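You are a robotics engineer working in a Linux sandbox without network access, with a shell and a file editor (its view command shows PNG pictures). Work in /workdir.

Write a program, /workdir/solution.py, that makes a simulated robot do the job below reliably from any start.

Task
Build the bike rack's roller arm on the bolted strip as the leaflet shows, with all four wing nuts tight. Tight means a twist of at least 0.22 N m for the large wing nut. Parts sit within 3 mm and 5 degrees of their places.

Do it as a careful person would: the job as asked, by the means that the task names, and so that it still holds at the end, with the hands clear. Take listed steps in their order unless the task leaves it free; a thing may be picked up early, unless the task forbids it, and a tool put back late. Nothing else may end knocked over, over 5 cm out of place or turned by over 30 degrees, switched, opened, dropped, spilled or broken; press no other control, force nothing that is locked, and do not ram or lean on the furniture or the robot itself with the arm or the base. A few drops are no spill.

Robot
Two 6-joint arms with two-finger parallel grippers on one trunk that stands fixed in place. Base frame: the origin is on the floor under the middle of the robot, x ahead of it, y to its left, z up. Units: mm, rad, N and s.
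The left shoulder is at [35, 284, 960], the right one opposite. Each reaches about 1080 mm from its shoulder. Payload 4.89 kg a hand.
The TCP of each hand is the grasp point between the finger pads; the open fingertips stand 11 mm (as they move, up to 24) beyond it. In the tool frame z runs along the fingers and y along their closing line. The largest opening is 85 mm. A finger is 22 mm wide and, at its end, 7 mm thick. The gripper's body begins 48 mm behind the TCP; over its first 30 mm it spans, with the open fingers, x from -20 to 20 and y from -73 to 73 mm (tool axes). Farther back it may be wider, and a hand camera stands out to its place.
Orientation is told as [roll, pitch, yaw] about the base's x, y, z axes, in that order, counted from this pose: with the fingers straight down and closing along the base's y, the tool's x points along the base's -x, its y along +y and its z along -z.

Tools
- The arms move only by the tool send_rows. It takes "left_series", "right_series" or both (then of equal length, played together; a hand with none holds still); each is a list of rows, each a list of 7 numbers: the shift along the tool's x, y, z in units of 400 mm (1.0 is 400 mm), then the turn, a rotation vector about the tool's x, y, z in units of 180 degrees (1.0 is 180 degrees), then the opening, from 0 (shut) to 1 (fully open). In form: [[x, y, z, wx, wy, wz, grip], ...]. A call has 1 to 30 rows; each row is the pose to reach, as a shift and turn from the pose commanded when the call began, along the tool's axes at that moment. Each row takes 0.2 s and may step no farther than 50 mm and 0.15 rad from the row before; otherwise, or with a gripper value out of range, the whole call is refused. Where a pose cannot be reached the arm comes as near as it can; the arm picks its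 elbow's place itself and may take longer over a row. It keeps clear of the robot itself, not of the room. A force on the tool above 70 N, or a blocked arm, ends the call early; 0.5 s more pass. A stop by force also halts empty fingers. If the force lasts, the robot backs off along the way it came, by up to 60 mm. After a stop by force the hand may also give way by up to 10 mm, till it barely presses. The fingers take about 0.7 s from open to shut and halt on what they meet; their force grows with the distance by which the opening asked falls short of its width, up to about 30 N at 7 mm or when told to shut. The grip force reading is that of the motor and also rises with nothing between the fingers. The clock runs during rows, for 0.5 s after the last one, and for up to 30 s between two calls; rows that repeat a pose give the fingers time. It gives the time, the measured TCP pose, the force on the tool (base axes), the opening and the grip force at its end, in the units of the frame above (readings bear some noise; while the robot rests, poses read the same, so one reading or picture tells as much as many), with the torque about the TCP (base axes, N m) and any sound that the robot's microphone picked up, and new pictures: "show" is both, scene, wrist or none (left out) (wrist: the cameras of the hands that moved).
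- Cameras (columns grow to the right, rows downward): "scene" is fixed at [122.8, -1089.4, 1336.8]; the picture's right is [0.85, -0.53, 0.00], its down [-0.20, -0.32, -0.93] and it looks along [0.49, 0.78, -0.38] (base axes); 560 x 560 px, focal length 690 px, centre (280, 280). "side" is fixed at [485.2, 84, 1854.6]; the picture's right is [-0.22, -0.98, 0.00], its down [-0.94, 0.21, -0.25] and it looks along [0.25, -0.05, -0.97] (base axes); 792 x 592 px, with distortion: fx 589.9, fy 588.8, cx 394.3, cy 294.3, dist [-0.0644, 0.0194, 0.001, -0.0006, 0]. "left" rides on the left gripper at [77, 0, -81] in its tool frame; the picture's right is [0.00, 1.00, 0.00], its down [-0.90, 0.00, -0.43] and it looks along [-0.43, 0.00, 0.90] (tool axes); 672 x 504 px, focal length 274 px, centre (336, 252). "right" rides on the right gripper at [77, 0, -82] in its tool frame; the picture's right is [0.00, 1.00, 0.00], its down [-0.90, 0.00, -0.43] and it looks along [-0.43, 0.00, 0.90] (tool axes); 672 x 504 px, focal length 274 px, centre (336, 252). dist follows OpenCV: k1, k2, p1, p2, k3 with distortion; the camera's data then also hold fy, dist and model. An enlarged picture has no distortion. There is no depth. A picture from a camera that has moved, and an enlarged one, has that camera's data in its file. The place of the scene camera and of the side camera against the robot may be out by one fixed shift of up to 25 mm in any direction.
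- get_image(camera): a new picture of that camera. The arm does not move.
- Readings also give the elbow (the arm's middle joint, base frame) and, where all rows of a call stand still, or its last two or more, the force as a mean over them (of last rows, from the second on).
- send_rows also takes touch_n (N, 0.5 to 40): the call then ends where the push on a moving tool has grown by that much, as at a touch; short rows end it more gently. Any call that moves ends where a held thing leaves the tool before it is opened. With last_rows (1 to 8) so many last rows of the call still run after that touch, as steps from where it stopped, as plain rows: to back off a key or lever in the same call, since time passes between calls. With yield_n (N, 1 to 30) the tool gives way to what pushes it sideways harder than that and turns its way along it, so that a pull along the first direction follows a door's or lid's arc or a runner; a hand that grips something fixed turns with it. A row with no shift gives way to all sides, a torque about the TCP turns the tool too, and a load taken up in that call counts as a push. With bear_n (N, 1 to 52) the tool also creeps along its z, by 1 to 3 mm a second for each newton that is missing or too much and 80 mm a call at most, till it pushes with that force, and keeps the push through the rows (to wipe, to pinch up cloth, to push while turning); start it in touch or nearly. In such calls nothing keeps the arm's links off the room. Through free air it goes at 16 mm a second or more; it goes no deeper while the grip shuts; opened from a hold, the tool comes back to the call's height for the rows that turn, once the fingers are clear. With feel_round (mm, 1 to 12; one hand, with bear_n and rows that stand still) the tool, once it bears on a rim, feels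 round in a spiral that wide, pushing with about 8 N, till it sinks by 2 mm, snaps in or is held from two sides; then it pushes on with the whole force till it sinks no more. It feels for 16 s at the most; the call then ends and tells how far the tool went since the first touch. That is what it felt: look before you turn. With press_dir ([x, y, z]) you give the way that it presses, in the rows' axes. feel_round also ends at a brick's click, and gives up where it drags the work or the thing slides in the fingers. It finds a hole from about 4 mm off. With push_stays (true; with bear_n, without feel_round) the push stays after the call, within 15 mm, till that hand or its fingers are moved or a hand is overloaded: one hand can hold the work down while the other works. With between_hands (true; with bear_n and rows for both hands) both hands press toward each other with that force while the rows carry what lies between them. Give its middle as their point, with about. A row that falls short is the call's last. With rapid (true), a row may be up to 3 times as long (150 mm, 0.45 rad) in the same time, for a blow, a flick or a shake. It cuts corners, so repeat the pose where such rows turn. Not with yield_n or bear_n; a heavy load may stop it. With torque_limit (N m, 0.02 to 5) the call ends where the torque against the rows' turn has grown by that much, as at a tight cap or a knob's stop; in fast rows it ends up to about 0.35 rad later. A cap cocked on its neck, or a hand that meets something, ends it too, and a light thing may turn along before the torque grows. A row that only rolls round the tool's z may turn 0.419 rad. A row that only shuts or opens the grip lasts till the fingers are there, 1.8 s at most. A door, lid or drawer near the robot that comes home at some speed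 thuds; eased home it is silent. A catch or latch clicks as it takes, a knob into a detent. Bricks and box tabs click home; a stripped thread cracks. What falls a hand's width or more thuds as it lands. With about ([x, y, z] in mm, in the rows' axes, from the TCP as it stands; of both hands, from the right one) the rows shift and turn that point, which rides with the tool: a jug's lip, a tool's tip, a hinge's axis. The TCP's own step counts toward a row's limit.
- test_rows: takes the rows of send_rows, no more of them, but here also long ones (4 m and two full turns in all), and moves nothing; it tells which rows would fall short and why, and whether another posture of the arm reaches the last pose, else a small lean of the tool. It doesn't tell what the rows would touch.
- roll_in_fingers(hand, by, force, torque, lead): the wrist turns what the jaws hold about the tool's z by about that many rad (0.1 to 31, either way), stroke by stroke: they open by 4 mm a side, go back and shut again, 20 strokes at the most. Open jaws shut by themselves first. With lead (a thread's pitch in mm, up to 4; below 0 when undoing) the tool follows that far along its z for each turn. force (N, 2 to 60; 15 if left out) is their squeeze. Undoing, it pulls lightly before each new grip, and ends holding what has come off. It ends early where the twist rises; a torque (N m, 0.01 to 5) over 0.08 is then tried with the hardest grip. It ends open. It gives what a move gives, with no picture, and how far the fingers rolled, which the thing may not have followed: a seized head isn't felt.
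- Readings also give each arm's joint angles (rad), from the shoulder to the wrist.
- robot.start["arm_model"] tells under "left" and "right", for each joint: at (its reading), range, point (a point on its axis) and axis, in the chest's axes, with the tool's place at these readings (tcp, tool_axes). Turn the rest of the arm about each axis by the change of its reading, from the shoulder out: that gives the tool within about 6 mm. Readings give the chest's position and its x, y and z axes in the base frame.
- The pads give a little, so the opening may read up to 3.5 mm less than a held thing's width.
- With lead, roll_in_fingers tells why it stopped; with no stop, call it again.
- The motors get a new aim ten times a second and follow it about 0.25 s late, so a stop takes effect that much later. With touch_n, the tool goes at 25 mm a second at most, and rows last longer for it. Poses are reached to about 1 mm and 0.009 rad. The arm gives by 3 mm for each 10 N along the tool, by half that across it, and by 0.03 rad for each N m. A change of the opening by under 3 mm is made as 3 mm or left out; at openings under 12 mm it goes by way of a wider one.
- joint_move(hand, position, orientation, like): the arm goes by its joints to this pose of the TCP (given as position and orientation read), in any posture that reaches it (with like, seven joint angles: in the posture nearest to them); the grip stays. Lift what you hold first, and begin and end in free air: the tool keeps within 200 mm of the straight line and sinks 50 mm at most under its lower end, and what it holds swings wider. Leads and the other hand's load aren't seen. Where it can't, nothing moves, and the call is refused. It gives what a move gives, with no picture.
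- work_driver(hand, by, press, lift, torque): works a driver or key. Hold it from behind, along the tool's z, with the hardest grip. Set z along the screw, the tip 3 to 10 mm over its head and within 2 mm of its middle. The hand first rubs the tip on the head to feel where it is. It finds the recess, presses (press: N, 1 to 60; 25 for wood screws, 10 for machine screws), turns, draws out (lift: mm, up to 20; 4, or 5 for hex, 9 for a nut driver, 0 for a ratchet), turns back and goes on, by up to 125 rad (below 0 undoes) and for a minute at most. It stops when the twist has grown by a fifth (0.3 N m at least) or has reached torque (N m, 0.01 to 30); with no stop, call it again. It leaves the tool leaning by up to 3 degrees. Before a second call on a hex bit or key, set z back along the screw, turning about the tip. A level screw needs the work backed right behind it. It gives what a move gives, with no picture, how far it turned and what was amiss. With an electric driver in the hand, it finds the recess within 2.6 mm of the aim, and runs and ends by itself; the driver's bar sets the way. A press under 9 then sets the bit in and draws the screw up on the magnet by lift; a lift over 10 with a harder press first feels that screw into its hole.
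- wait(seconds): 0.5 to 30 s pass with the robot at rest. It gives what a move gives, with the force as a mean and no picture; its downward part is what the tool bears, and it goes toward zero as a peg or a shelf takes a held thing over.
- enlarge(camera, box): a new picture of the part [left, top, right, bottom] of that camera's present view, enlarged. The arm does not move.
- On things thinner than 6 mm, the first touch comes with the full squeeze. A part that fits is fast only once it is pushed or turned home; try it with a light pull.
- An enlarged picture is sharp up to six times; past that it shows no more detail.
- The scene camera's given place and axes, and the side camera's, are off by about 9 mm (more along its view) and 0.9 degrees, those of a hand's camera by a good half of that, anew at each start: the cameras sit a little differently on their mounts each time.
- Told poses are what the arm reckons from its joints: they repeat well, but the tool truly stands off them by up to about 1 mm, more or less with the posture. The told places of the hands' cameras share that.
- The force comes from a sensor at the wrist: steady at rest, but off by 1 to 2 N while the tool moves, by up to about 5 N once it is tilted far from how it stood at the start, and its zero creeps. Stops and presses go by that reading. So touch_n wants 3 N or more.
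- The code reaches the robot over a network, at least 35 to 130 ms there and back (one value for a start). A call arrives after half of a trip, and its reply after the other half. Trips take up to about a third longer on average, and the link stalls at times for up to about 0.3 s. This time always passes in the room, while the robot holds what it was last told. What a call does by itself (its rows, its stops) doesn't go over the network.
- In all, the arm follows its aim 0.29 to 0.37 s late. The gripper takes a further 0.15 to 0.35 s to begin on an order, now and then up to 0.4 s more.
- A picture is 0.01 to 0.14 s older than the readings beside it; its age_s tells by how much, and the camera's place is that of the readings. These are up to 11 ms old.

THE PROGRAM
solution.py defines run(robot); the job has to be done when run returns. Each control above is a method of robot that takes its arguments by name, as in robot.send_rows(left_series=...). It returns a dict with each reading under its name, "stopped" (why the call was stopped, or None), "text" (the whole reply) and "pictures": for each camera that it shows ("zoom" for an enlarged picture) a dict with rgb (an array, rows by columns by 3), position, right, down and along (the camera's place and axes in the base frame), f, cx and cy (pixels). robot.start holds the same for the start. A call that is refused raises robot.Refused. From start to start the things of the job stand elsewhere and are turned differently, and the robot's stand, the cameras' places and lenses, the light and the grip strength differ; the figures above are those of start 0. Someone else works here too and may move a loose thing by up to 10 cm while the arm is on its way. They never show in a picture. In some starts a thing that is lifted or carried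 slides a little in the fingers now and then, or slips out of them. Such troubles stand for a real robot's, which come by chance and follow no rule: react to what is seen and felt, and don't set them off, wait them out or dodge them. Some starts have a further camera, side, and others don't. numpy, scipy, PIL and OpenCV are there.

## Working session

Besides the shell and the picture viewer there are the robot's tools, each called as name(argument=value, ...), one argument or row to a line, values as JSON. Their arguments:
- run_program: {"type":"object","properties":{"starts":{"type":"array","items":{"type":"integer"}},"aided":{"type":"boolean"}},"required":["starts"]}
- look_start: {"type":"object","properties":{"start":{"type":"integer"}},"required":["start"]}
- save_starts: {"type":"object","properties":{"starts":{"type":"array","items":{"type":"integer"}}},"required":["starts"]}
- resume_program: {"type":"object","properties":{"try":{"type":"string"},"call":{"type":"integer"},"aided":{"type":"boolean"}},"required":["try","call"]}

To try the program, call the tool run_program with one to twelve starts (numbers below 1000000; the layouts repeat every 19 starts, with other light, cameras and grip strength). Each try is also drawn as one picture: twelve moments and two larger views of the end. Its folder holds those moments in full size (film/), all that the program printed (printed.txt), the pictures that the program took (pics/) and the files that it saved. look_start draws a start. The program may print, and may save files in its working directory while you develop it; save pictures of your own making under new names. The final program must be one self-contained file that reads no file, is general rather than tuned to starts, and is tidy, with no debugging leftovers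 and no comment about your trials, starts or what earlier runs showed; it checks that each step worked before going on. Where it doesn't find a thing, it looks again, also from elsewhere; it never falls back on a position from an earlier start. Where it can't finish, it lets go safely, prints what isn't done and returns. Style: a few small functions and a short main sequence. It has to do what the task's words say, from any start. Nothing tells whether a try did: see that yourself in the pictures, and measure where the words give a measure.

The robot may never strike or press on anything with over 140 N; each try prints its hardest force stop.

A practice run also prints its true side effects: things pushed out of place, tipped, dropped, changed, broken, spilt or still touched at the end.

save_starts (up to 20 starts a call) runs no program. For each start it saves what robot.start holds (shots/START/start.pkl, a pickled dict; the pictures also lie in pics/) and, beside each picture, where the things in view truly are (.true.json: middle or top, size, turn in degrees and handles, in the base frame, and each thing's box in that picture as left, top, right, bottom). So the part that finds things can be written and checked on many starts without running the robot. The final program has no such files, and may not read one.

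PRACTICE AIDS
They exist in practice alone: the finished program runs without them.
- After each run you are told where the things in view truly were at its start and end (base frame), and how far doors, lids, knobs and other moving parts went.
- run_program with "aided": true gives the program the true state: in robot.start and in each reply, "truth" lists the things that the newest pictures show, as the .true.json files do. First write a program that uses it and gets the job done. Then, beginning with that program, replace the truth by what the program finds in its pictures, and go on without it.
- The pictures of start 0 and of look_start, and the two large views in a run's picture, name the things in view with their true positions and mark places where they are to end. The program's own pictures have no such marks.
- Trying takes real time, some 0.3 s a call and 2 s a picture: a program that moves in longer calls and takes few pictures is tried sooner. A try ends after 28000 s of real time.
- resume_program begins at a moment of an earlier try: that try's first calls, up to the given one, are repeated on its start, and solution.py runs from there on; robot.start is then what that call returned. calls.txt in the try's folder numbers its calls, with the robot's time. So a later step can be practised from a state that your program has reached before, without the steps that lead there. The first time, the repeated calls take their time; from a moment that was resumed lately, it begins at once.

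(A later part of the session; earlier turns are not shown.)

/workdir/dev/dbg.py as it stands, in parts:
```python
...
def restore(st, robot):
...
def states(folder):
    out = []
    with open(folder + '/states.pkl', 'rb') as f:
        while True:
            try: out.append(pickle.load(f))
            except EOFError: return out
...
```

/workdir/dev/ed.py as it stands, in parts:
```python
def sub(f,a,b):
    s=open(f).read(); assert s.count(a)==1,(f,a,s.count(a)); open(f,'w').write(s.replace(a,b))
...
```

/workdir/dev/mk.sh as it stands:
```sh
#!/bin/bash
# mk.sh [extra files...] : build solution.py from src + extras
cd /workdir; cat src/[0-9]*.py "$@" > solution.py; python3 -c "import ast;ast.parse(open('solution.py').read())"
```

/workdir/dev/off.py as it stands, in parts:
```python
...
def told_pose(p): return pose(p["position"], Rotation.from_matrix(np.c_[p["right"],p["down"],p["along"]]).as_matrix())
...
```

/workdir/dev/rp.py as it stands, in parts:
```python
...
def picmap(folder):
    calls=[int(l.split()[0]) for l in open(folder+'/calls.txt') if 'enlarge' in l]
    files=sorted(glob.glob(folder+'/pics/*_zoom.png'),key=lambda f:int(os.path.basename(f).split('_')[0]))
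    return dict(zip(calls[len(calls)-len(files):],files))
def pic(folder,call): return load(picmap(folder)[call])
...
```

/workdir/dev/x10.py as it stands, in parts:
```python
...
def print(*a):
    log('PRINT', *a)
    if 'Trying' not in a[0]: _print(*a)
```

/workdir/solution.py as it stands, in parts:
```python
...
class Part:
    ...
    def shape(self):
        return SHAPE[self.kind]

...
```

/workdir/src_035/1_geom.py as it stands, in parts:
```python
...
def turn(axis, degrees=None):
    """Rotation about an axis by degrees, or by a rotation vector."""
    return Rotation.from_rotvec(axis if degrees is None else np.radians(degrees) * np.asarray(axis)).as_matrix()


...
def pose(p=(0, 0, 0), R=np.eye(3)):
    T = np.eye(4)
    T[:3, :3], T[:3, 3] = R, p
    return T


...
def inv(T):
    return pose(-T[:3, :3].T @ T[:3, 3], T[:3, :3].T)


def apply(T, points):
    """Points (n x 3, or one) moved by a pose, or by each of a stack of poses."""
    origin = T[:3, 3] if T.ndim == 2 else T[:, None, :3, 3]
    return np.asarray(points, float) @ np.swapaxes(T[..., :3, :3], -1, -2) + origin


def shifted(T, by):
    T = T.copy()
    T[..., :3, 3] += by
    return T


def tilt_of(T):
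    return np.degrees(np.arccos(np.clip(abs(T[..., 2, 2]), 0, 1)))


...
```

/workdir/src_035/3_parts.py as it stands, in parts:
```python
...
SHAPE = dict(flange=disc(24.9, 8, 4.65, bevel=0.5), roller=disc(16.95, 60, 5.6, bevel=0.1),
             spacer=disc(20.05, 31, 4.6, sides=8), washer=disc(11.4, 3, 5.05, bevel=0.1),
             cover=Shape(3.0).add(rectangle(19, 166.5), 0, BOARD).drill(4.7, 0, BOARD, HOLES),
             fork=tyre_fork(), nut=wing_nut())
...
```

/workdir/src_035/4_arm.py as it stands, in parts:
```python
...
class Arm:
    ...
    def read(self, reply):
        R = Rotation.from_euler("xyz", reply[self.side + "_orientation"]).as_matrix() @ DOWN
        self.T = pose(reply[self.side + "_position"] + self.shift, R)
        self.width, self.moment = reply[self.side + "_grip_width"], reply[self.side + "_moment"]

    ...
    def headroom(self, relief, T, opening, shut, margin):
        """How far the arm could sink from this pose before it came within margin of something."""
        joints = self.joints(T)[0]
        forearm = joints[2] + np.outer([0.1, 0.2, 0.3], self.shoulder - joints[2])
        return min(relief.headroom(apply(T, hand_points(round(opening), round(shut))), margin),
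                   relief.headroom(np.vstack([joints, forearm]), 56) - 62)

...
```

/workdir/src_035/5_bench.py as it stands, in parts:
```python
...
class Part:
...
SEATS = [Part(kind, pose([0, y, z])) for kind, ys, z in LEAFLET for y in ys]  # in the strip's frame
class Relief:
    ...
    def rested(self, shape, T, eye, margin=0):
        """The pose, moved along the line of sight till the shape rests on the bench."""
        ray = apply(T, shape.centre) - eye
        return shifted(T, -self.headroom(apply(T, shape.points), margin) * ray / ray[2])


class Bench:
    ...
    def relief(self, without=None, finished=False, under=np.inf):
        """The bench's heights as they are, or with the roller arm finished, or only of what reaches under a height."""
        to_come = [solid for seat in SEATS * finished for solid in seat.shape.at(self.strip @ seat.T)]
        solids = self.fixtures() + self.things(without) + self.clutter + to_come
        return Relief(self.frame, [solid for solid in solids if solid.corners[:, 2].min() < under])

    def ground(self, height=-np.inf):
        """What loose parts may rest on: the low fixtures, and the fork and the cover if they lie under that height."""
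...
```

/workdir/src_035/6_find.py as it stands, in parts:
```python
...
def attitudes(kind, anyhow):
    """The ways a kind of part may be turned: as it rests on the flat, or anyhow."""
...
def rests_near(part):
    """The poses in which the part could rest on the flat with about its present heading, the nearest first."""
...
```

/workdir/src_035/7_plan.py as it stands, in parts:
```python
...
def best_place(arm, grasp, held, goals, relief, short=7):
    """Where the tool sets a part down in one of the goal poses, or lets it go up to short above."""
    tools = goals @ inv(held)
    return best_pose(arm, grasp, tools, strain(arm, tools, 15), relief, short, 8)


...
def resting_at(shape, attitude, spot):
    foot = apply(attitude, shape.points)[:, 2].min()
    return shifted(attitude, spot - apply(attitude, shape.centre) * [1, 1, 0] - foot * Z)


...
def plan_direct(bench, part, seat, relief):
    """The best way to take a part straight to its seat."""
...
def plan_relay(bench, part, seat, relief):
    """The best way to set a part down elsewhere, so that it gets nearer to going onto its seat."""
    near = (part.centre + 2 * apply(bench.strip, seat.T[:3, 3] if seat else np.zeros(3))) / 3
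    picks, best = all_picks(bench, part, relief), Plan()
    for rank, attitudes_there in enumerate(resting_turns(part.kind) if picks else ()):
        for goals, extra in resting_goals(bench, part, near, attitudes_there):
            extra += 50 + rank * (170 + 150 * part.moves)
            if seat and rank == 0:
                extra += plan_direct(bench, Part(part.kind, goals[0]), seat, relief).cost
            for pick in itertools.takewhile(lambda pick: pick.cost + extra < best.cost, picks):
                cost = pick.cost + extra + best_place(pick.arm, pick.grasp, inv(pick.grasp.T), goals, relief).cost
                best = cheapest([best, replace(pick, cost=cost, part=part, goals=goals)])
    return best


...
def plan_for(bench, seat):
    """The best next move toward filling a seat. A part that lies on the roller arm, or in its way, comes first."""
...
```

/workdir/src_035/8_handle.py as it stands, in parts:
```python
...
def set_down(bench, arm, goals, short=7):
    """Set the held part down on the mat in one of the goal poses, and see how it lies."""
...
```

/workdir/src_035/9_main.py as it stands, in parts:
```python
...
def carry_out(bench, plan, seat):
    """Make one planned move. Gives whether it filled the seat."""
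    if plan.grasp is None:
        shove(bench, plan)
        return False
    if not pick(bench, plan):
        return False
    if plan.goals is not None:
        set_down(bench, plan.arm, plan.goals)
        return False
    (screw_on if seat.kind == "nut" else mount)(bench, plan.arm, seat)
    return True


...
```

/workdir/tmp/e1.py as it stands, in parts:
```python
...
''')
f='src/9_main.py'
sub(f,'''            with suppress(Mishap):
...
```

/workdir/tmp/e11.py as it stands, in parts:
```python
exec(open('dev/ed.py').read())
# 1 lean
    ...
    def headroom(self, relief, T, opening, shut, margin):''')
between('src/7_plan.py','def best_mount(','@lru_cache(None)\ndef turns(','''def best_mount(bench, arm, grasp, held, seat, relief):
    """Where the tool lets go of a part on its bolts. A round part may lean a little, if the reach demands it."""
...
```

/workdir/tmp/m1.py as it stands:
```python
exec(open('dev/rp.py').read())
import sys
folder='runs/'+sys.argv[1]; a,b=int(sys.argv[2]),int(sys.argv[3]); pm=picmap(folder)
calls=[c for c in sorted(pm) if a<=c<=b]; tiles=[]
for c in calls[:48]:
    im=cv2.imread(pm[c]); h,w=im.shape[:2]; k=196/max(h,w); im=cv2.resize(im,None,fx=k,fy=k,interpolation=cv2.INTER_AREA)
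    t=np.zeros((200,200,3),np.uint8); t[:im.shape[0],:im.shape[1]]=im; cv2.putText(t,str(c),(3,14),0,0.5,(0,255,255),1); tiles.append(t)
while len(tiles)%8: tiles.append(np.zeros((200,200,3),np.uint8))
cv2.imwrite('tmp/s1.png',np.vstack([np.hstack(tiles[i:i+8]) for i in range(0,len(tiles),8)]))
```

View /workdir/tmp/s1.png

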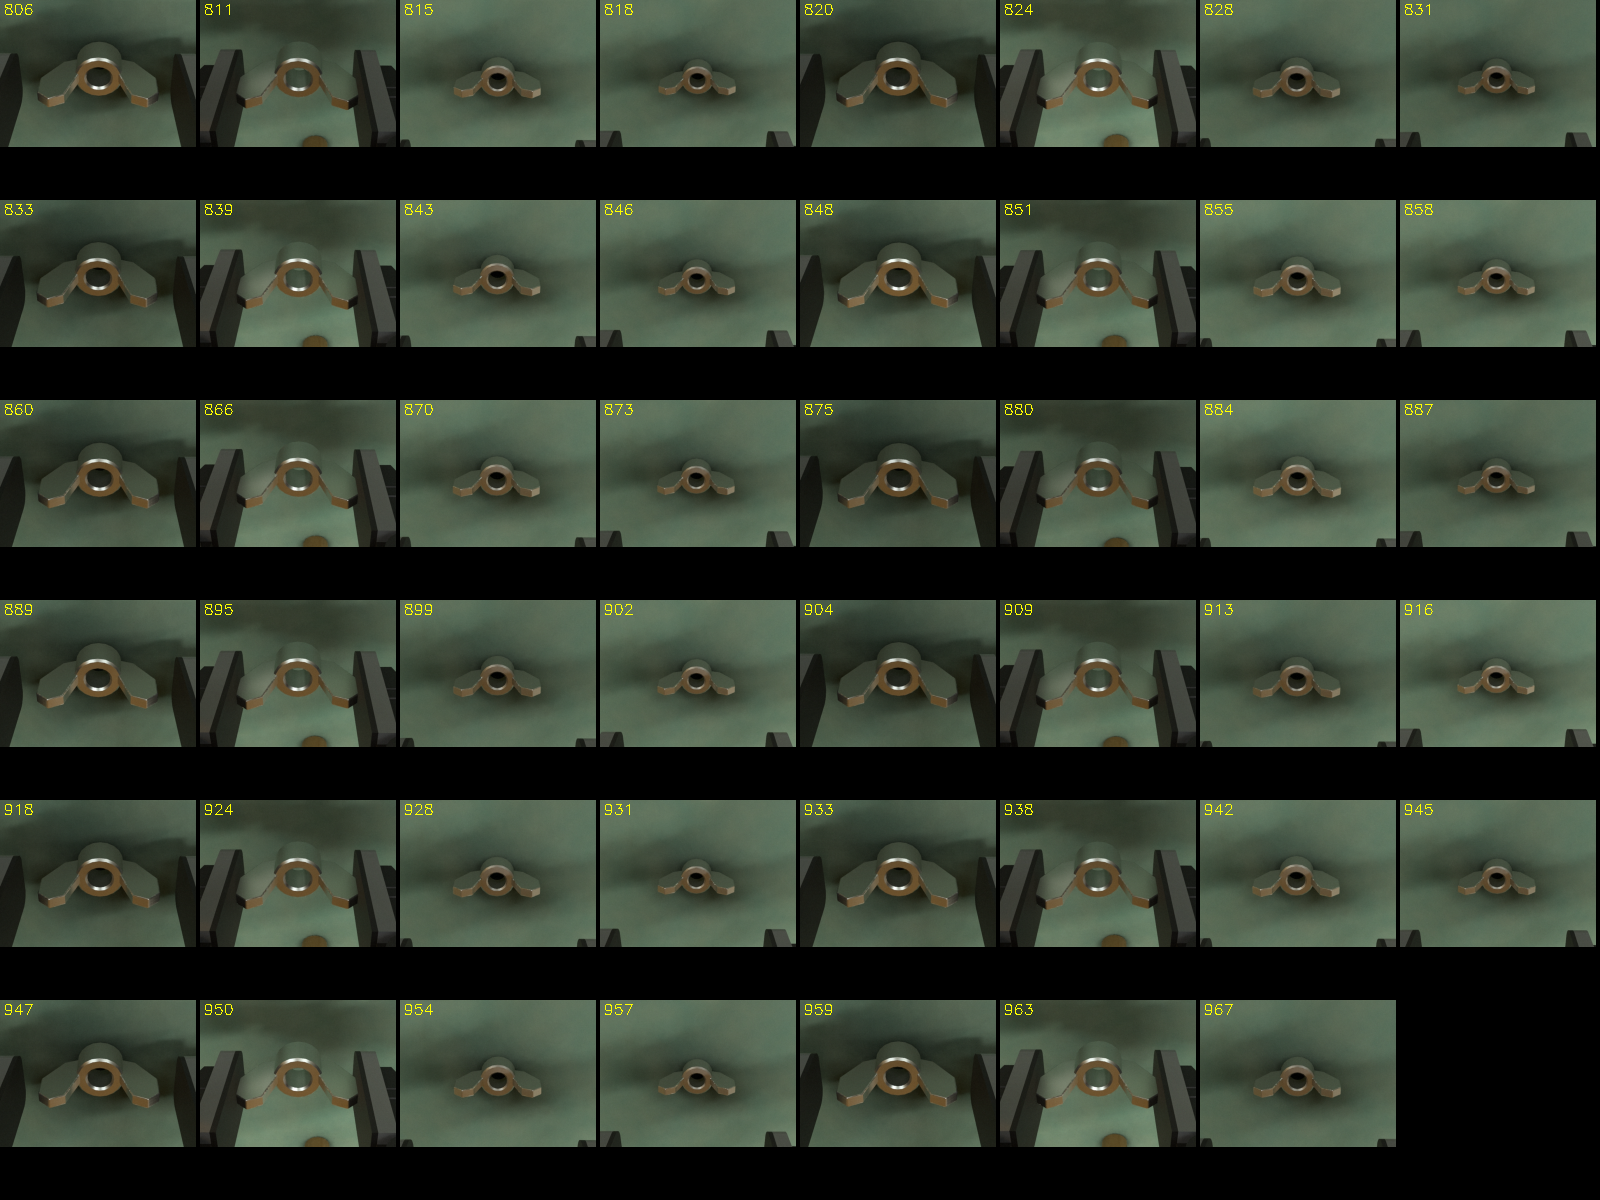

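```bash
cd /workdir && cat > tmp/m2.py <<'EOF'
exec(open('dev/rp.py').read())
folder='runs/035_start199'; pm=picmap(folder)
S=[s for s in states('runs/028_start180') if s['mounted']==19]; st=S[0]
b=restore(st,None); arm=b.arms[1]; print('frame',b.frame[:3,3], [p.kind for p in b.loose], len(b.clutter)); print(arm.eye)
def tool(c): return told_pose(pic(folder,c))@inv(arm.eye)
for c in sorted(pm):
    if 435<=c<=470 or 550<=c<=640: 
        T=inv(b.frame)@tool(c)
        print(c,T[:3,3].round(),'y',T[:3,1].round(2),'z',T[:3,2].round(2))
EOF
OMP_NUM_THREADS=1 python3 tmp/m2.py; OMP_NUM_THREADS=1 python3 tmp/m1.py 035_start199 425 490; sed -n '436,470p;566,582p' runs/035_start199/calls.txt | tr '\n' ';'; cat src/4_arm.py | sed -n '95,263p'
```

```text
frame [ 720.05 -115.24  751.83] ['nut'] 10
[[ -0.01  -0.9   -0.43  69.05]
 [  1.    -0.01   0.01   1.07]
 [ -0.01  -0.43   0.9  -79.23]
 [  0.     0.     0.     1.  ]]
444 [-147. -425.   99.] y [-0.81  0.53 -0.25] z [ 0.21 -0.14 -0.97]
446 [-146. -426.   32.] y [-0.81  0.53 -0.26] z [ 0.21 -0.15 -0.97]
454 [-145. -418.  376.] y [-0.    1.   -0.01] z [-0.   -0.01 -1.  ]
455 [-145. -418.  376.] y [-0.    1.   -0.01] z [-0.   -0.01 -1.  ]
456 [-145. -418.  376.] y [-0.    1.   -0.01] z [-0.   -0.01 -1.  ]
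457 [-145. -418.  376.] y [-0.    1.   -0.01] z [-0.   -0.01 -1.  ]
460 [-142. -427.   91.] y [-0.82  0.57 -0.02] z [ 0.02 -0.01 -1.  ]
463 [-110. -165.  101.] y [-0.52  0.84 -0.13] z [-0.21 -0.27 -0.94]
465 [-110. -165.   38.] y [-0.53  0.84 -0.13] z [-0.21 -0.27 -0.94]
470 [-45. 283.  72.] y [ 0.49  0.87 -0.01] z [-0.   -0.01 -1.  ]
553 [-149. -402.   94.] y [ 0.59  0.8  -0.02] z [ 0.24 -0.2  -0.95]
555 [-149. -401.   33.] y [ 0.6   0.8  -0.02] z [ 0.23 -0.21 -0.95]
561 [ -88. -267.   73.] y [ 0.5   0.87 -0.01] z [ 0.01 -0.02 -1.  ]
565 [ -88. -267.   94.] y [ 0.49  0.87 -0.01] z [-0.   -0.01 -1.  ]
568 [ -93. -284.   99.] y [-0.87  0.41 -0.27] z [ 0.25 -0.11 -0.96]
570 [ -94. -282.   32.] y [-0.87  0.42 -0.28] z [ 0.25 -0.13 -0.96]
577 [ -93. -274.  382.] y [-0.    1.   -0.02] z [ 0.   -0.02 -1.  ]
578 [ -93. -274.  382.] y [-0.    1.   -0.02] z [ 0.   -0.02 -1.  ]
579 [ -93. -274.  382.] y [-0.    1.   -0.02] z [ 0.   -0.02 -1.  ]
580 [ -93. -274.  382.] y [-0.    1.   -0.02] z [ 0.   -0.02 -1.  ]
583 [ -87. -286.   90.] y [-0.9   0.44 -0.01] z [ 0.01 -0.   -1.  ]
586 [ -92. -283.   99.] y [-0.86  0.44 -0.26] z [ 0.23 -0.12 -0.97]
588 [ -92. -283.   31.] y [-0.86  0.44 -0.26] z [ 0.23 -0.12 -0.97]
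595 [ -69. -283.   68.] y [0.31 0.95 0.03] z [-0.86  0.29 -0.41]
599 [ -69. -282.   95.] y [0.29 0.96 0.04] z [-0.87  0.28 -0.39]
602 [ -86. -275.   91.] y [ 0.28  0.96 -0.01] z [-0.   -0.01 -1.  ]
604 [ -85. -275.   31.] y [ 0.28  0.96 -0.01] z [-0.   -0.01 -1.  ]
607 [ -90. -275.   66.] y [0.26 0.97 0.  ] z [-0.  0. -1.]
611 [ -91. -274.   91.] y [ 0.26  0.97 -0.01] z [ 0.   -0.01 -1.  ]
614 [ -91. -274.   91.] y [ 0.26  0.97 -0.01] z [ 0.   -0.01 -1.  ]
616 [ -90. -273.   31.] y [ 0.26  0.97 -0.02] z [-0.   -0.02 -1.  ]
621 [ -90. -274.   65.] y [ 0.25  0.97 -0.01] z [-0.01 -0.01 -1.  ]
625 [ -90. -275.   92.] y [ 0.26  0.97 -0.01] z [-0.04  0.01 -1.  ]
628 [ -90. -274.   91.] y [ 0.26  0.97 -0.01] z [-0.01 -0.01 -1.  ]
630 [ -90. -274.   32.] y [ 0.26  0.97 -0.01] z [-0.01 -0.01 -1.  ]
633 [ -91. -274.   67.] y [ 0.25  0.97 -0.01] z [-0.   -0.01 -1.  ]
637 [ -91. -274.   90.] y [ 0.26  0.97 -0.01] z [ 0.   -0.01 -1.  ]
640 [ -91. -274.   91.] y [ 0.26  0.97 -0.01] z [ 0.   -0.01 -1.  ]
436 986.6 s send_rows;437 987.5 s send_rows;438 988.6 s send_rows;439 989.6 s send_rows;440 991.4 s send_rows;441 995.0 s send_rows;442 999.2 s send_rows;443 1003.3 s send_rows;444 1003.5 s enlarge;445 1008.0 s send_rows;446 1008.1 s enlarge;447 1009.5 s send_rows;448 1010.6 s send_rows;449 1011.8 s send_rows;450 1013.8 s send_rows;451 1015.6 s send_rows;452 1017.8 s send_rows;453 1022.4 s send_rows;454 1022.5 s enlarge;455 1022.7 s enlarge;456 1022.8 s enlarge;457 1023.0 s enlarge;458 1026.7 s send_rows;459 1030.4 s send_rows;460 1030.6 s enlarge;461 1034.5 s send_rows;462 1038.0 s send_rows;463 1038.2 s enlarge;464 1042.5 s send_rows;465 1042.6 s enlarge;466 1044.0 s send_rows;467 1045.1 s send_rows;468 1046.7 s send_rows;469 1052.8 s send_rows;470 1052.9 s enlarge;566 1275.8 s send_rows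;567 1281.4 s send_rows;568 1281.5 s enlarge;569 1286.0 s send_rows;570 1286.1 s enlarge;571 1287.4 s send_rows;572 1288.6 s send_rows;573 1290.5 s send_rows;574 1291.9 s send_rows;575 1293.7 s send_rows;576 1298.5 s send_rows;577 1298.6 s enlarge;578 1298.8 s enlarge;579 1298.9 s enlarge;580 1299.1 s enlarge;581 1301.5 s send_rows;582 1305.7 s send_rows;        plane = np.arctan2(y, x) - np.arcsin(np.clip(self.offset / np.hypot(x, y), -1, 1))
        across = np.stack([-np.sin(plane), np.cos(plane), 0 * plane], -1)
        zero = unit(np.cross(T[..., :3, 2], across))
        bend = centre - self.wrist * zero
        return np.stack([centre, bend, bend - self.offset * across], -2), zero

    def twist(self, T):
        zero = self.joints(T)[1]
        return np.degrees(np.arctan2(-(zero * T[..., :3, 1]).sum(-1), -(zero * T[..., :3, 0]).sum(-1)))

    def spare_reach(self, T):
        return self.length - STRETCH_MARGIN - norm(self.joints(T)[0][..., 2, :] - self.shoulder, axis=-1)

    def fold(self, T):
        """How nearly the hand points back across the wrist, where it would meet its own arm; 1 at most."""
        joints = self.joints(T)[0]
        return (unit(joints[..., 2, :] - joints[..., 1, :]) * T[..., :3, 2]).sum(-1)

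    def twisted(self, T, twist):
        return T @ spin(Z, self.twist(T) - twist)

    def drawn_in(self, T):
        """The pose, drawn toward the shoulder as far as the reach demands."""
        for _ in range(20):
            if self.spare_reach(T) >= -1:
                break
            T = shifted(T, unit((self.shoulder - T[:3, 3]) * [1, 1, 0]) * -self.spare_reach(T))
        return T

    def leaned_in(self, T, point, degrees):
        """The pose, leaned about a point toward the shoulder, which lengthens the reach."""
        return pose(point) @ spin(unit(np.cross(Z, self.shoulder - point)), degrees) @ pose(-point) @ T

    def headroom(self, relief, T, opening, shut, margin):
        """How far the arm could sink from this pose before it came within margin of something."""
        joints = self.joints(T)[0]
        forearm = joints[2] + np.outer([0.1, 0.2, 0.3], self.shoulder - joints[2])
        return min(relief.headroom(apply(T, hand_points(round(opening), round(shut))), margin),
                   relief.headroom(np.vstack([joints, forearm]), 56) - 62)

    # Motion. These give why the arm stopped early, or None.

    def send(self, rows, **options):
        """Play rows of shift (mm), rotation vector (rad) and opening (mm)."""
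        rows = np.array(rows, float) / [400, 400, 400, np.pi, np.pi, np.pi, FULL_OPENING]
        try:
            reply = self.robot.send_rows(**{self.side + "_series": rows.tolist()}, **options)
        except self.robot.Refused as refusal:
            raise Mishap(refusal) from None
        self.read(reply)
        if self.load and (self.width < 0.65 * self.grasp.width - 1 or "left the tool" in (reply["stopped"] or "")):
            self.slipped()
        return reply["stopped"]

    def slipped(self):
        """The part is out of its grasp. The fingers may have caught it again, turned in an unknown way."""
        part, self.load = self.load, None
        part.T, part.share = self.T @ self.held, 0.0
        self.grip(0)
        if self.width > 1:
            self.load, self.grasp = part, replace(self.grasp, width=self.width)
        raise Slip(f"the {part.kind} {'turned in' if self.load else 'left'} the fingers")

    def between(self, A, B, step):
        """Poses from A to B that ease in and out and keep the last joint within its range."""
        tilt, a, b = rotvec(swing(A[:3, 2], B[:3, 2])), self.twist(A), self.twist(B)
        n = int(1.5 * norm(B[:3, 3] - A[:3, 3]) / step) + 1
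        while True:
            s = np.arange(1, n + 1) / n
            poses = [self.drawn_in(self.twisted(pose(A[:3, 3] + k * (B - A)[:3, 3], turn(k * tilt) @ A[:3, :3]),
                                                a + k * (b - a))) for k in s * s * (3 - 2 * s)]
            worst = max(map(angle_between, [A] + poses, poses))
            if worst < 7.8:
                return poses
            n = int(n * worst / 7.5) + 1

    def follow(self, poses, **options):
        start = self.T
        while poses:
            steps = [inv(start) @ T for T in poses[:len(poses) // 2 if 30 < len(poses) <= 60 else 30]]
            rows = [[*D[:3, 3], *rotvec(D[:3, :3]), self.asked] for D in steps]
            rows = list(itertools.takewhile(lambda row: norm(row[3:6]) < 2.8, rows))
            stopped = self.send(rows, **options)
            if stopped:
                return stopped
            start, poses = poses[len(rows) - 1], poses[len(rows):]
        return None

    def move(self, *targets, step=42.0):
        """Move through free air. A long way may end a little off, which a second move makes up for."""
        for way in (targets, targets[-1:]):
            poses = [self.T]
            for T in way:
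                if T is way[-1] or norm((T - poses[-1])[:3, 3]) > 3 or angle_between(T, poses[-1]) > 1:
                    poses += self.between(poses[-1], T, step)
            if stopped := self.follow(poses[1:] + poses[-1:]):
                raise Mishap(stopped)
            if norm((self.T - poses[-1])[:3, 3]) < 10:
                return
        raise Mishap("the arm fell short")

    def feel(self, *legs, touch=6.0):
        """Move straight along the legs, each a target and the length of a row, till the tool touches."""
        poses = [self.T]
        for T, step in legs:
            start = poses[-1]
            n = int(max(norm((T - start)[:3, 3]) / step, angle_between(start, T) / 3)) + 1
            D = inv(start) @ T
            poses += [start @ pose(k / n * D[:3, 3], turn(k / n * rotvec(D[:3, :3]))) for k in range(1, n + 1)]
        return self.follow(poses[1:], touch_n=touch)

    def settle(self, T, within):
        for _ in range(3):
            if norm((T - self.T)[:3, 3]) < within and angle_between(self.T, T) < 0.5 * within:
                break
            self.move(T)

    def grip(self, opening):
        self.asked = float(np.clip(opening, 0, FULL_OPENING))
        self.send([[0, 0, 0, 0, 0, 0, self.asked]] * 2)

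    def take(self, part):
        """Shut the fingers on a part; they must stop at the width of the grasp."""
        opening = self.asked
        self.grip(0)
        if not -4 < self.width - self.grasp.width < 2.5:
            self.grip(opening)
            raise Mishap(f"the fingers missed the {part.kind}")
        self.load = part

    def let_go(self, opening):
        self.load = None
        self.grip(opening)

    # Pictures.

    def fingers(self, T):
        return [box(*ranges).at(T) for ranges in hand_boxes(self.width)[:6]]

    def sight(self, T):
        """What the camera would have in view from a pose of the tool."""
        return self.lens.behind(self.fingers(T), T @ self.eye)

    def view(self, picture):
        tool = pose(self.T[:3, 3], told_axes(picture) @ self.told_eye[:3, :3].T)
        return View(picture, tool @ self.eye, self.fingers(tool))

    def enlarge(self, low, high):
        return self.robot.enlarge(camera=self.side, box=np.rint([*low, *high]).astype(int).tolist())["pictures"]["zoom"]

    def look(self, points, border):
        """A picture that is enlarged to show the points with a border (mm) around them."""
        uv = self.sight(self.T).project(np.vstack([points + border * d for d in (X, -X, Y, -Y)]))
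        low, high, whole = uv.min(0).clip(0, self.lens.size), uv.max(0).clip(0, self.lens.size), self.lens.size
        half = whole * np.clip(((high - low) / whole).max(), 0.2, 1) / 2
        middle = np.clip((low + high) / 2, half, whole - half)
        return self.view(self.enlarge(middle - half, middle + half))

    def look_wide(self):
        """A sharp picture of all that lies clear of the fingers, put together from four enlarged ones."""
        size = np.array([4, 3]) * min(round(0.195 * self.lens.f), self.lens.size[0] // 8)
        corner = np.array([self.lens.size[0] // 2 - size[0], 0])
        tiles = [self.enlarge(corner + size * at, corner + size * at + size) for at in ((0, 0), (1, 0), (0, 1), (1, 1))]
        a, b, c, d = (np.asarray(tile["rgb"], np.float32)[..., :3] + 1 for tile in tiles)
        top, bottom = (np.hstack([l, r * np.median(l[:, -2:] / r[:, :2], (0, 1))]) for l, r in ((a, b), (c, d)))
        rgb = np.vstack([top, bottom * np.median(top[-2:] / bottom[:2], (0, 1))])
        return self.view(dict(tiles[0], rgb=rgb))
```

View /workdir/tmp/s1.png

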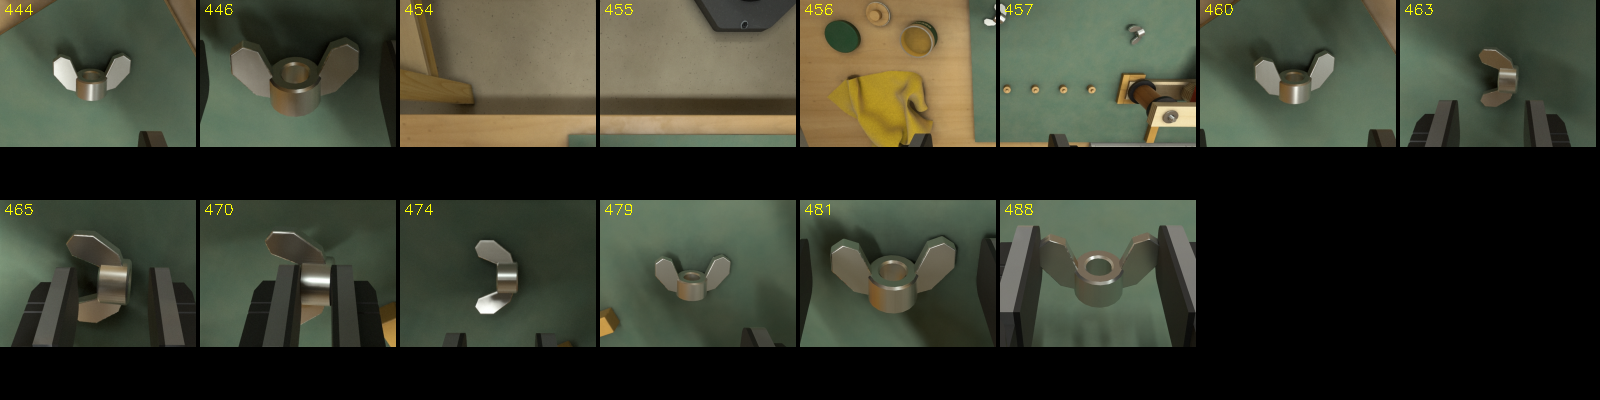

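```bash
cd /workdir && cat > tmp/m3.py <<'EOF'
exec(open('dev/rp.py').read())
folder='runs/035_start199'
S=[s for s in states('runs/028_start180') if s['mounted']==19]; st=S[0]
b=restore(st,None); arm=b.arms[1]
def tool(c): return told_pose(pic(folder,c))@inv(arm.eye)
for misses,moves in (([446,570],2),([446,570],6),([570],2),([],2),([],0)):
    nut=Part('nut',b.frame@pose([-90,-274,0],turn(Z,-15)),0.8,moves,[tool(c) for c in misses]); b.loose=[nut]; b.clutter=[]
    d=plan_direct(b,nut,SEATS[19],b.relief(nut)); r=plan_relay(b,nut,SEATS[19],b.relief(nut)); p=plan_for(b,SEATS[19])
    print(misses,moves,'direct %.0f relay %.0f'%(d.cost,r.cost),'->','relay' if p.goals is not None else 'direct')
EOF
OMP_NUM_THREADS=1 python3 tmp/m3.py; grep -h -B7 "missed the nut" runs/02[5-8]_*/log.txt runs/03[0-4]_*/log.txt | cut -c1-170 | head -120; grep -c "pick nut.*relay" runs/02[7-8]_*/log.txt | tr '\n' ' '
```

```text
[446, 570] 2 direct 219 relay 83 -> relay
[446, 570] 6 direct 219 relay 83 -> relay
[570] 2 direct 119 relay 83 -> relay
[] 2 direct 19 relay 83 -> direct
[] 0 direct 19 relay 83 -> direct
 473 1051.5   locate nut 26 0.71 d[ 0.1 -0.  -0. ] a[-0.5  0.1  0.3] at [ -88.6 -414.5    7.7] r19 e-0
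 474 1056.1    feel free left [-0.4  0.2  0.2] F [ 1.4 -1.9 -1. ] 
 475 1056.1   locate nut 7 0.76 d[-0.7 -0.2 -0.8] a[ 1.1 -0.9  0.2] at [ -89.3 -414.7    6.9] r18 e1
 476 1057.5    settle 1 [-0.2 -0.5  0.2] 0.13
 477 1059.7    feel free left [0.3 0.4 0.7] F [ 1.1 -2.2  1.3] 
 479 1062.6 STOP stopped in row 2 (right hand): the held thing left the tool; the commanded pose is now the measured one [ 0.2 -0.3  3.5]
 479 1062.6    shut 12.90 F [ 0.2 -0.3  3.5]
 480 1064.8 PRINT Trying again: the fingers missed the nut.
--
 408 1056.9 === seat 17 nut [-45. 110.] cpu 365 18:03:47
 408 1056.9 pick nut right cost 194 tilt 14 twist 22 open 54 grasp pinch40 relay
 412 1071.5   locate nut 26 0.71 d[-0.1 -0.5 -1.3] a[ 2.1  1.  -2.7] at [  12.8 -470.7   -2.3] r20 e1
 413 1076.5    feel free left [ 0.5 -0.4 -0. ] F [-0.8  0.7  0.3] 
 414 1076.5   locate nut 7 0.71 d[0.1 0.  0. ] a[1.1 0.2 0.2] at [  12.9 -470.6   -2.3] r21 e1
 415 1077.9    settle 1 [-0.3  0.2  0.1] 0.26
 416 1080.3    shut 27.30 F [-1.4  4.7 12.5]
 417 1083.0 PRINT Trying again: the fingers missed the nut.
--
 717 2098.9 === seat 19 nut [-141.5  110. ] cpu 925 18:32:49
 717 2098.9 pick nut right cost 279 tilt 18 twist 59 open 26 grasp 5 relay
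 721 2109.5   locate nut 26 0.64 d[-0.1 -5.4 -0.4] a[-1.5  1.   1. ] at [-198.3 -415.2    2.9] r-20 e1
 722 2113.9    feel free left [ 0.4  0.1 -0. ] F [-0.8 -0.2  1.8] 
 723 2113.9   locate nut 7 0.68 d[-0.4 -0.5 -0.5] a[-0.5  0.5 -0.5] at [-198.7 -415.7    2.4] r-20 e1
 725 2116.5    settle 2 [ 0.2  0.1 -0.1] 0.15
 726 2118.3    shut 0.00 F [-1.   0.   1.2]
 727 2119.9 PRINT Trying again: the fingers missed the nut.
--
 762 2244.6 stock 0.2s lacks [] clutter 13 nu0.70/87
 762 2244.6 pick nut right cost 296 tilt 24 twist 59 open 22 grasp 5 relay
 765 2251.0   locate nut 26 0.61 d[-2.  -1.4  3.3] a[3.9 1.3 0. ] at [-198.5 -414.3    3. ] r-19 e-0
 766 2255.8    feel free left [-0.1 -0.3  0.9] F [-1.2  0.1  1.1] 
 767 2255.8   locate nut 7 0.62 d[-1.4 -0.8  1.1] a[-1.3  1.6 -2.9] at [-200.  -415.2    4.1] r-21 e0
 770 2259.6    settle 3 [-0.6  0.2  0.5] 0.18
 771 2261.2    shut 0.00 F [-2.4  1.5  3.9]
 772 2262.8 PRINT Trying again: the fingers missed the nut.
--
 792 2368.4 stock 0.2s lacks [] clutter 13 nu0.60/52
 792 2368.4 pick nut right cost 279 tilt 40 twist -118 open 26 grasp 6 relay
 796 2378.8   locate nut 26 0.66 d[-0.2 -0.6 -2.1] a[0.8 0.6 0.6] at [-206.1 -411.8   -2.1] r10 e-37
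 797 2384.0    feel free left [ 0.  -0.5 -0. ] F [-2.3  0.6  1. ] 
 798 2384.0   locate nut 7 0.82 d[-0.  -1.2 -2.6] a[-2.5 -1.4 -0.4] at [-206.1 -413.1   -4.7] r9 e-40
 801 2387.7    settle 3 [-0.5  0.1  0.3] 0.52
 802 2389.3    shut 0.00 F [-1.5  0.3  1. ]
 803 2390.9 PRINT Trying again: the fingers missed the nut.
--
 565 1332.2   locate nut 26 0.68 d[-0.5 -1.3  0.1] a[0.5 0.1 0.8] at [ -82.1 -127.3    8.5] r19 e0
 566 1336.9    feel free left [ 0.2  0.  -0.5] F [-1.1  0.6 -0.8] 
 567 1336.9   locate nut 7 0.72 d[-0.  -0.2 -0.2] a[ 0.2 -0.7 -0.2] at [ -82.1 -127.5    8.2] r18 e-0
 570 1340.7    settle 3 [-1.2 -0.3 -0.3] 0.33
 571 1342.5    feel touch left [ 0.2 -0.1  2.7] F [-1.1  0.6  0.2] 
 572 1344.4 STOP stopped in row 1 (right hand): the held thing left the tool; the commanded pose is now the measured one [-1.1  0.   0.6]
 572 1344.4    shut 0.00 F [-1.1  0.   0.6]
 573 1346.3 PRINT Trying again: the fingers missed the nut.
runs/027_start133/log.txt:8 runs/027_start138/log.txt:12 runs/027_start143/log.txt:8 runs/027_start144/log.txt:9 runs/027_start145/log.txt:4 runs/027_start146/log.txt:7 runs/027_start147/log.txt:4 runs/027_start150/log.txt:6 runs/027_start162/log.txt:7 runs/027_start5054/log.txt:5 runs/027_start5058/log.txt:0 runs/027_start6028/log.txt:1 runs/028_start171/log.txt:8 runs/028_start172/log.txt:8 runs/028_start173/log.txt:6 runs/028_start174/log.txt:7 runs/028_start175/log.txt:9 runs/028_start176/log.txt:8 runs/028_start177/log.txt:9 runs/028_start178/log.txt:7 runs/028_start179/log.txt:8 runs/028_start180/log.txt:9 runs/028_start181/log.txt:8 runs/028_start182/log.txt:7 
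```

```bash
cd /workdir && python3 - <<'EOF'
exec(open('dev/ed.py').read())
sub('src/9_main.py','''    if plan.goals is not None:
        set_down(''','''    if plan.goals is not None:
        plan.part.misses.clear()  # they tell nothing about the way it will lie now
        set_down(''')
sub('src/7_plan.py','''extra += 50 + rank * (170 + 150 * part.moves)''','''extra += 50 + 8 * part.moves ** 2 + rank * (170 + 150 * part.moves)''')
EOF
OMP_NUM_THREADS=1 python3 tmp/m3.py
cat > tmp/cyc.py <<'EOF'
exec(open('dev/rp.py').read())
import sys
rng=np.random.default_rng(int(sys.argv[1])); t0=time.time()
folders=sorted(glob.glob('runs/028_start*')+glob.glob('runs/027_start1*'))
ST={f:states(f) for f in folders}
while time.time()-t0<float(sys.argv[2]):
    f=folders[rng.integers(len(folders))]; m=int(rng.choice([16,17,18,19,19,19,19,10,7,3,5,15])); S=[s for s in ST[f] if s['mounted']==m]
    if not S: continue
    b=restore(S[0],None); seat=SEATS[m]; k=seat.kind; b.loose=[p for p in b.loose if p.kind!=k]
    A=attitudes(k,False); R=turn(Z,rng.uniform(0,360))@A[rng.integers(len(A))]; rel=b.relief()
    spot=apply(b.frame,[rng.uniform(-175,125),rng.uniform(-450,450),0]); T=resting_at(SHAPE[k],pose(R=R),spot)
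    p=Part(k,T,0.8)
    if rel.headroom(p.points,2)<-0.5: continue
    b.loose.append(p); trail=[]; L0=apply(inv(b.frame),p.centre).round()[:2]; t1=tilt_of(T)
    for i in range(8):
        plan=plan_for(b,seat)
        if not plan.part: trail.append('NONE'); break
        if plan.grasp is None:
            p.T=shifted(p.T,(plan.goals-plan.tool)[:3,3]*0.85); trail.append('shove'); continue
        if plan.goals is None: trail.append('direct%.0f'%plan.cost); break
        held=inv(plan.grasp.T); b.loose.remove(p); place=best_place(plan.arm,plan.grasp,held,plan.goals,b.relief())
        r=rests_near(Part(k,place.tool@held))[0]; p.T=b.ground().rested(p.shape,r,r[:3,3]+1e4*Z); p.moves+=1; b.loose.append(p)
        trail.append('relay%.0f(%d,%d,t%d)'%(plan.cost,*apply(inv(b.frame),p.centre)[:2],tilt_of(p.T)))
    print(f[-3:],m,k,L0,'t%.0f'%t1,' '.join(trail),'' if trail[-1].startswith('direct') else '<<<<<',flush=True)
EOF
export OMP_NUM_THREADS=1; (timeout 280 python3 tmp/cyc.py 1 200 > tmp/c1.txt 2>&1 &); timeout 280 python3 tmp/cyc.py 2 200 > tmp/c2.txt 2>&1; sleep 5; cat tmp/c1.txt tmp/c2.txt | wc -l; cat tmp/c1.txt tmp/c2.txt | awk '{n=gsub(/relay/,"relay"); c[n]++} END{for(k in c) print k, c[k]}'; cat tmp/c1.txt tmp/c2.txt | awk '{n=gsub(/relay/,"relay"); if (n>2 || /<<<<</ || /shove/ || /Error/) print}' | cut -c1-260
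```

```text
[446, 570] 2 direct 219 relay 115 -> relay
[446, 570] 6 direct 219 relay 371 -> direct
[570] 2 direct 119 relay 115 -> relay
[] 2 direct 19 relay 115 -> direct
[] 0 direct 19 relay 83 -> direct
318
0 130
1 129
2 59
180 17 nut [-48.  81.] t90 NONE <<<<<
173 19 nut [45. 92.] t90 shove shove relay191(-83,-275,t0) direct40 
150 19 nut [-59. 103.] t90 shove relay147(-84,-275,t0) direct38 
162 19 nut [ 54. 188.] t90 shove relay205(-106,150,t0) direct37 
177 19 nut [-58.  -3.] t90 NONE <<<<<
150 18 nut [-39.  91.] t90 NONE <<<<<
143 19 nut [ 80. 130.] t63 NONE <<<<<
171 19 nut [ 84. -56.] t63 NONE <<<<<
133 19 nut [72. 42.] t90 NONE <<<<<
173 19 nut [ -18. -218.] t0 shove direct19 
144 19 nut [-59. -78.] t90 NONE <<<<<
```

```bash
cd /workdir && cat > tmp/m4.py <<'EOF'
import cv2,sys,glob,numpy as np
tiles=[]
for f in sorted(glob.glob('runs/%s_start*'%sys.argv[1])):
    im=cv2.imread(sorted(glob.glob(f+'/film/*.png'))[-1]); 
    b,g,r=[im[...,i].astype(float)+1 for i in range(3)]
    red=cv2.GaussianBlur(((r/g>2.0)&(r>80)&(abs(g-b)<0.45*g)).astype(np.float32),(0,0),6); y,x=np.unravel_index(red.argmax(),red.shape)
    x0,y0=int(np.clip(x-55,0,im.shape[1]-140)),int(np.clip(y-65,0,im.shape[0]-120))
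    t=cv2.resize(im[y0:y0+120,x0:x0+140],None,fx=2.85,fy=2.85,interpolation=cv2.INTER_CUBIC); cv2.putText(t,f.split('start')[1],(3,18),0,0.7,(0,255,255),2); tiles.append(t)
while len(tiles)%4: tiles.append(tiles[0]*0)
cv2.imwrite('tmp/s1.png',np.vstack([np.hstack(tiles[i:i+4]) for i in range(0,len(tiles),4)]))
EOF
python3 tmp/m4.py 035; bash dev/mk.sh; python3 dev/unused.py | tail -3 | cut -c1-200; diff final_035.py solution.py
```

```text
194 functions; longest [(36, 'pick'), (33, 'search'), (29, 'fit'), (28, 'take_stock'), (25, 'set_down'), (25, 'fill'), (24, 'align'), (21, 'plan_shove')]
longest line 120 0 over 120
['            print(f"Trying again: {trouble}.")', '        print(f"Nothing is built: {trouble}.")', '        print(f"Not done: {slack} wing nuts are not tight." if slack else', '        print(f"Not d
1324c1324
<             extra += 50 + rank * (170 + 150 * part.moves)
---
>             extra += 50 + 8 * part.moves ** 2 + rank * (170 + 150 * part.moves)
1898a1899
>         plan.part.misses.clear()  # they tell nothing about the way it will lie now
```

View /workdir/tmp/s1.png

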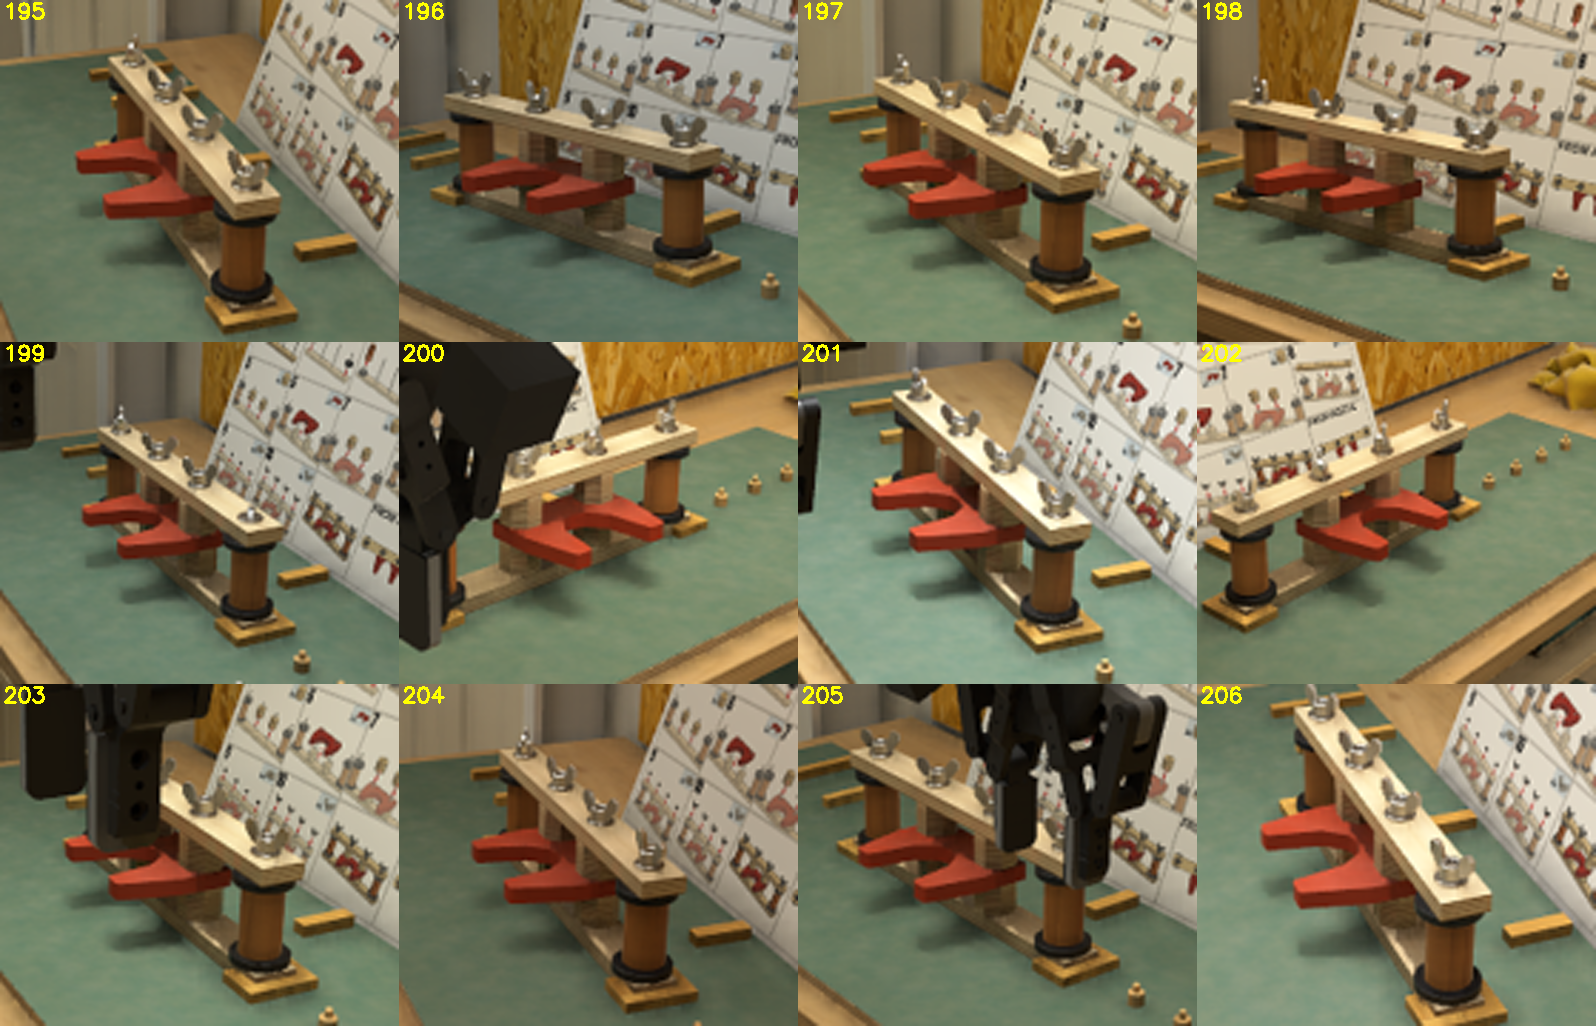

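```bash
cd /workdir && cp -r src src_036 && cp solution.py final_036.py
```

```text
(no output)
```

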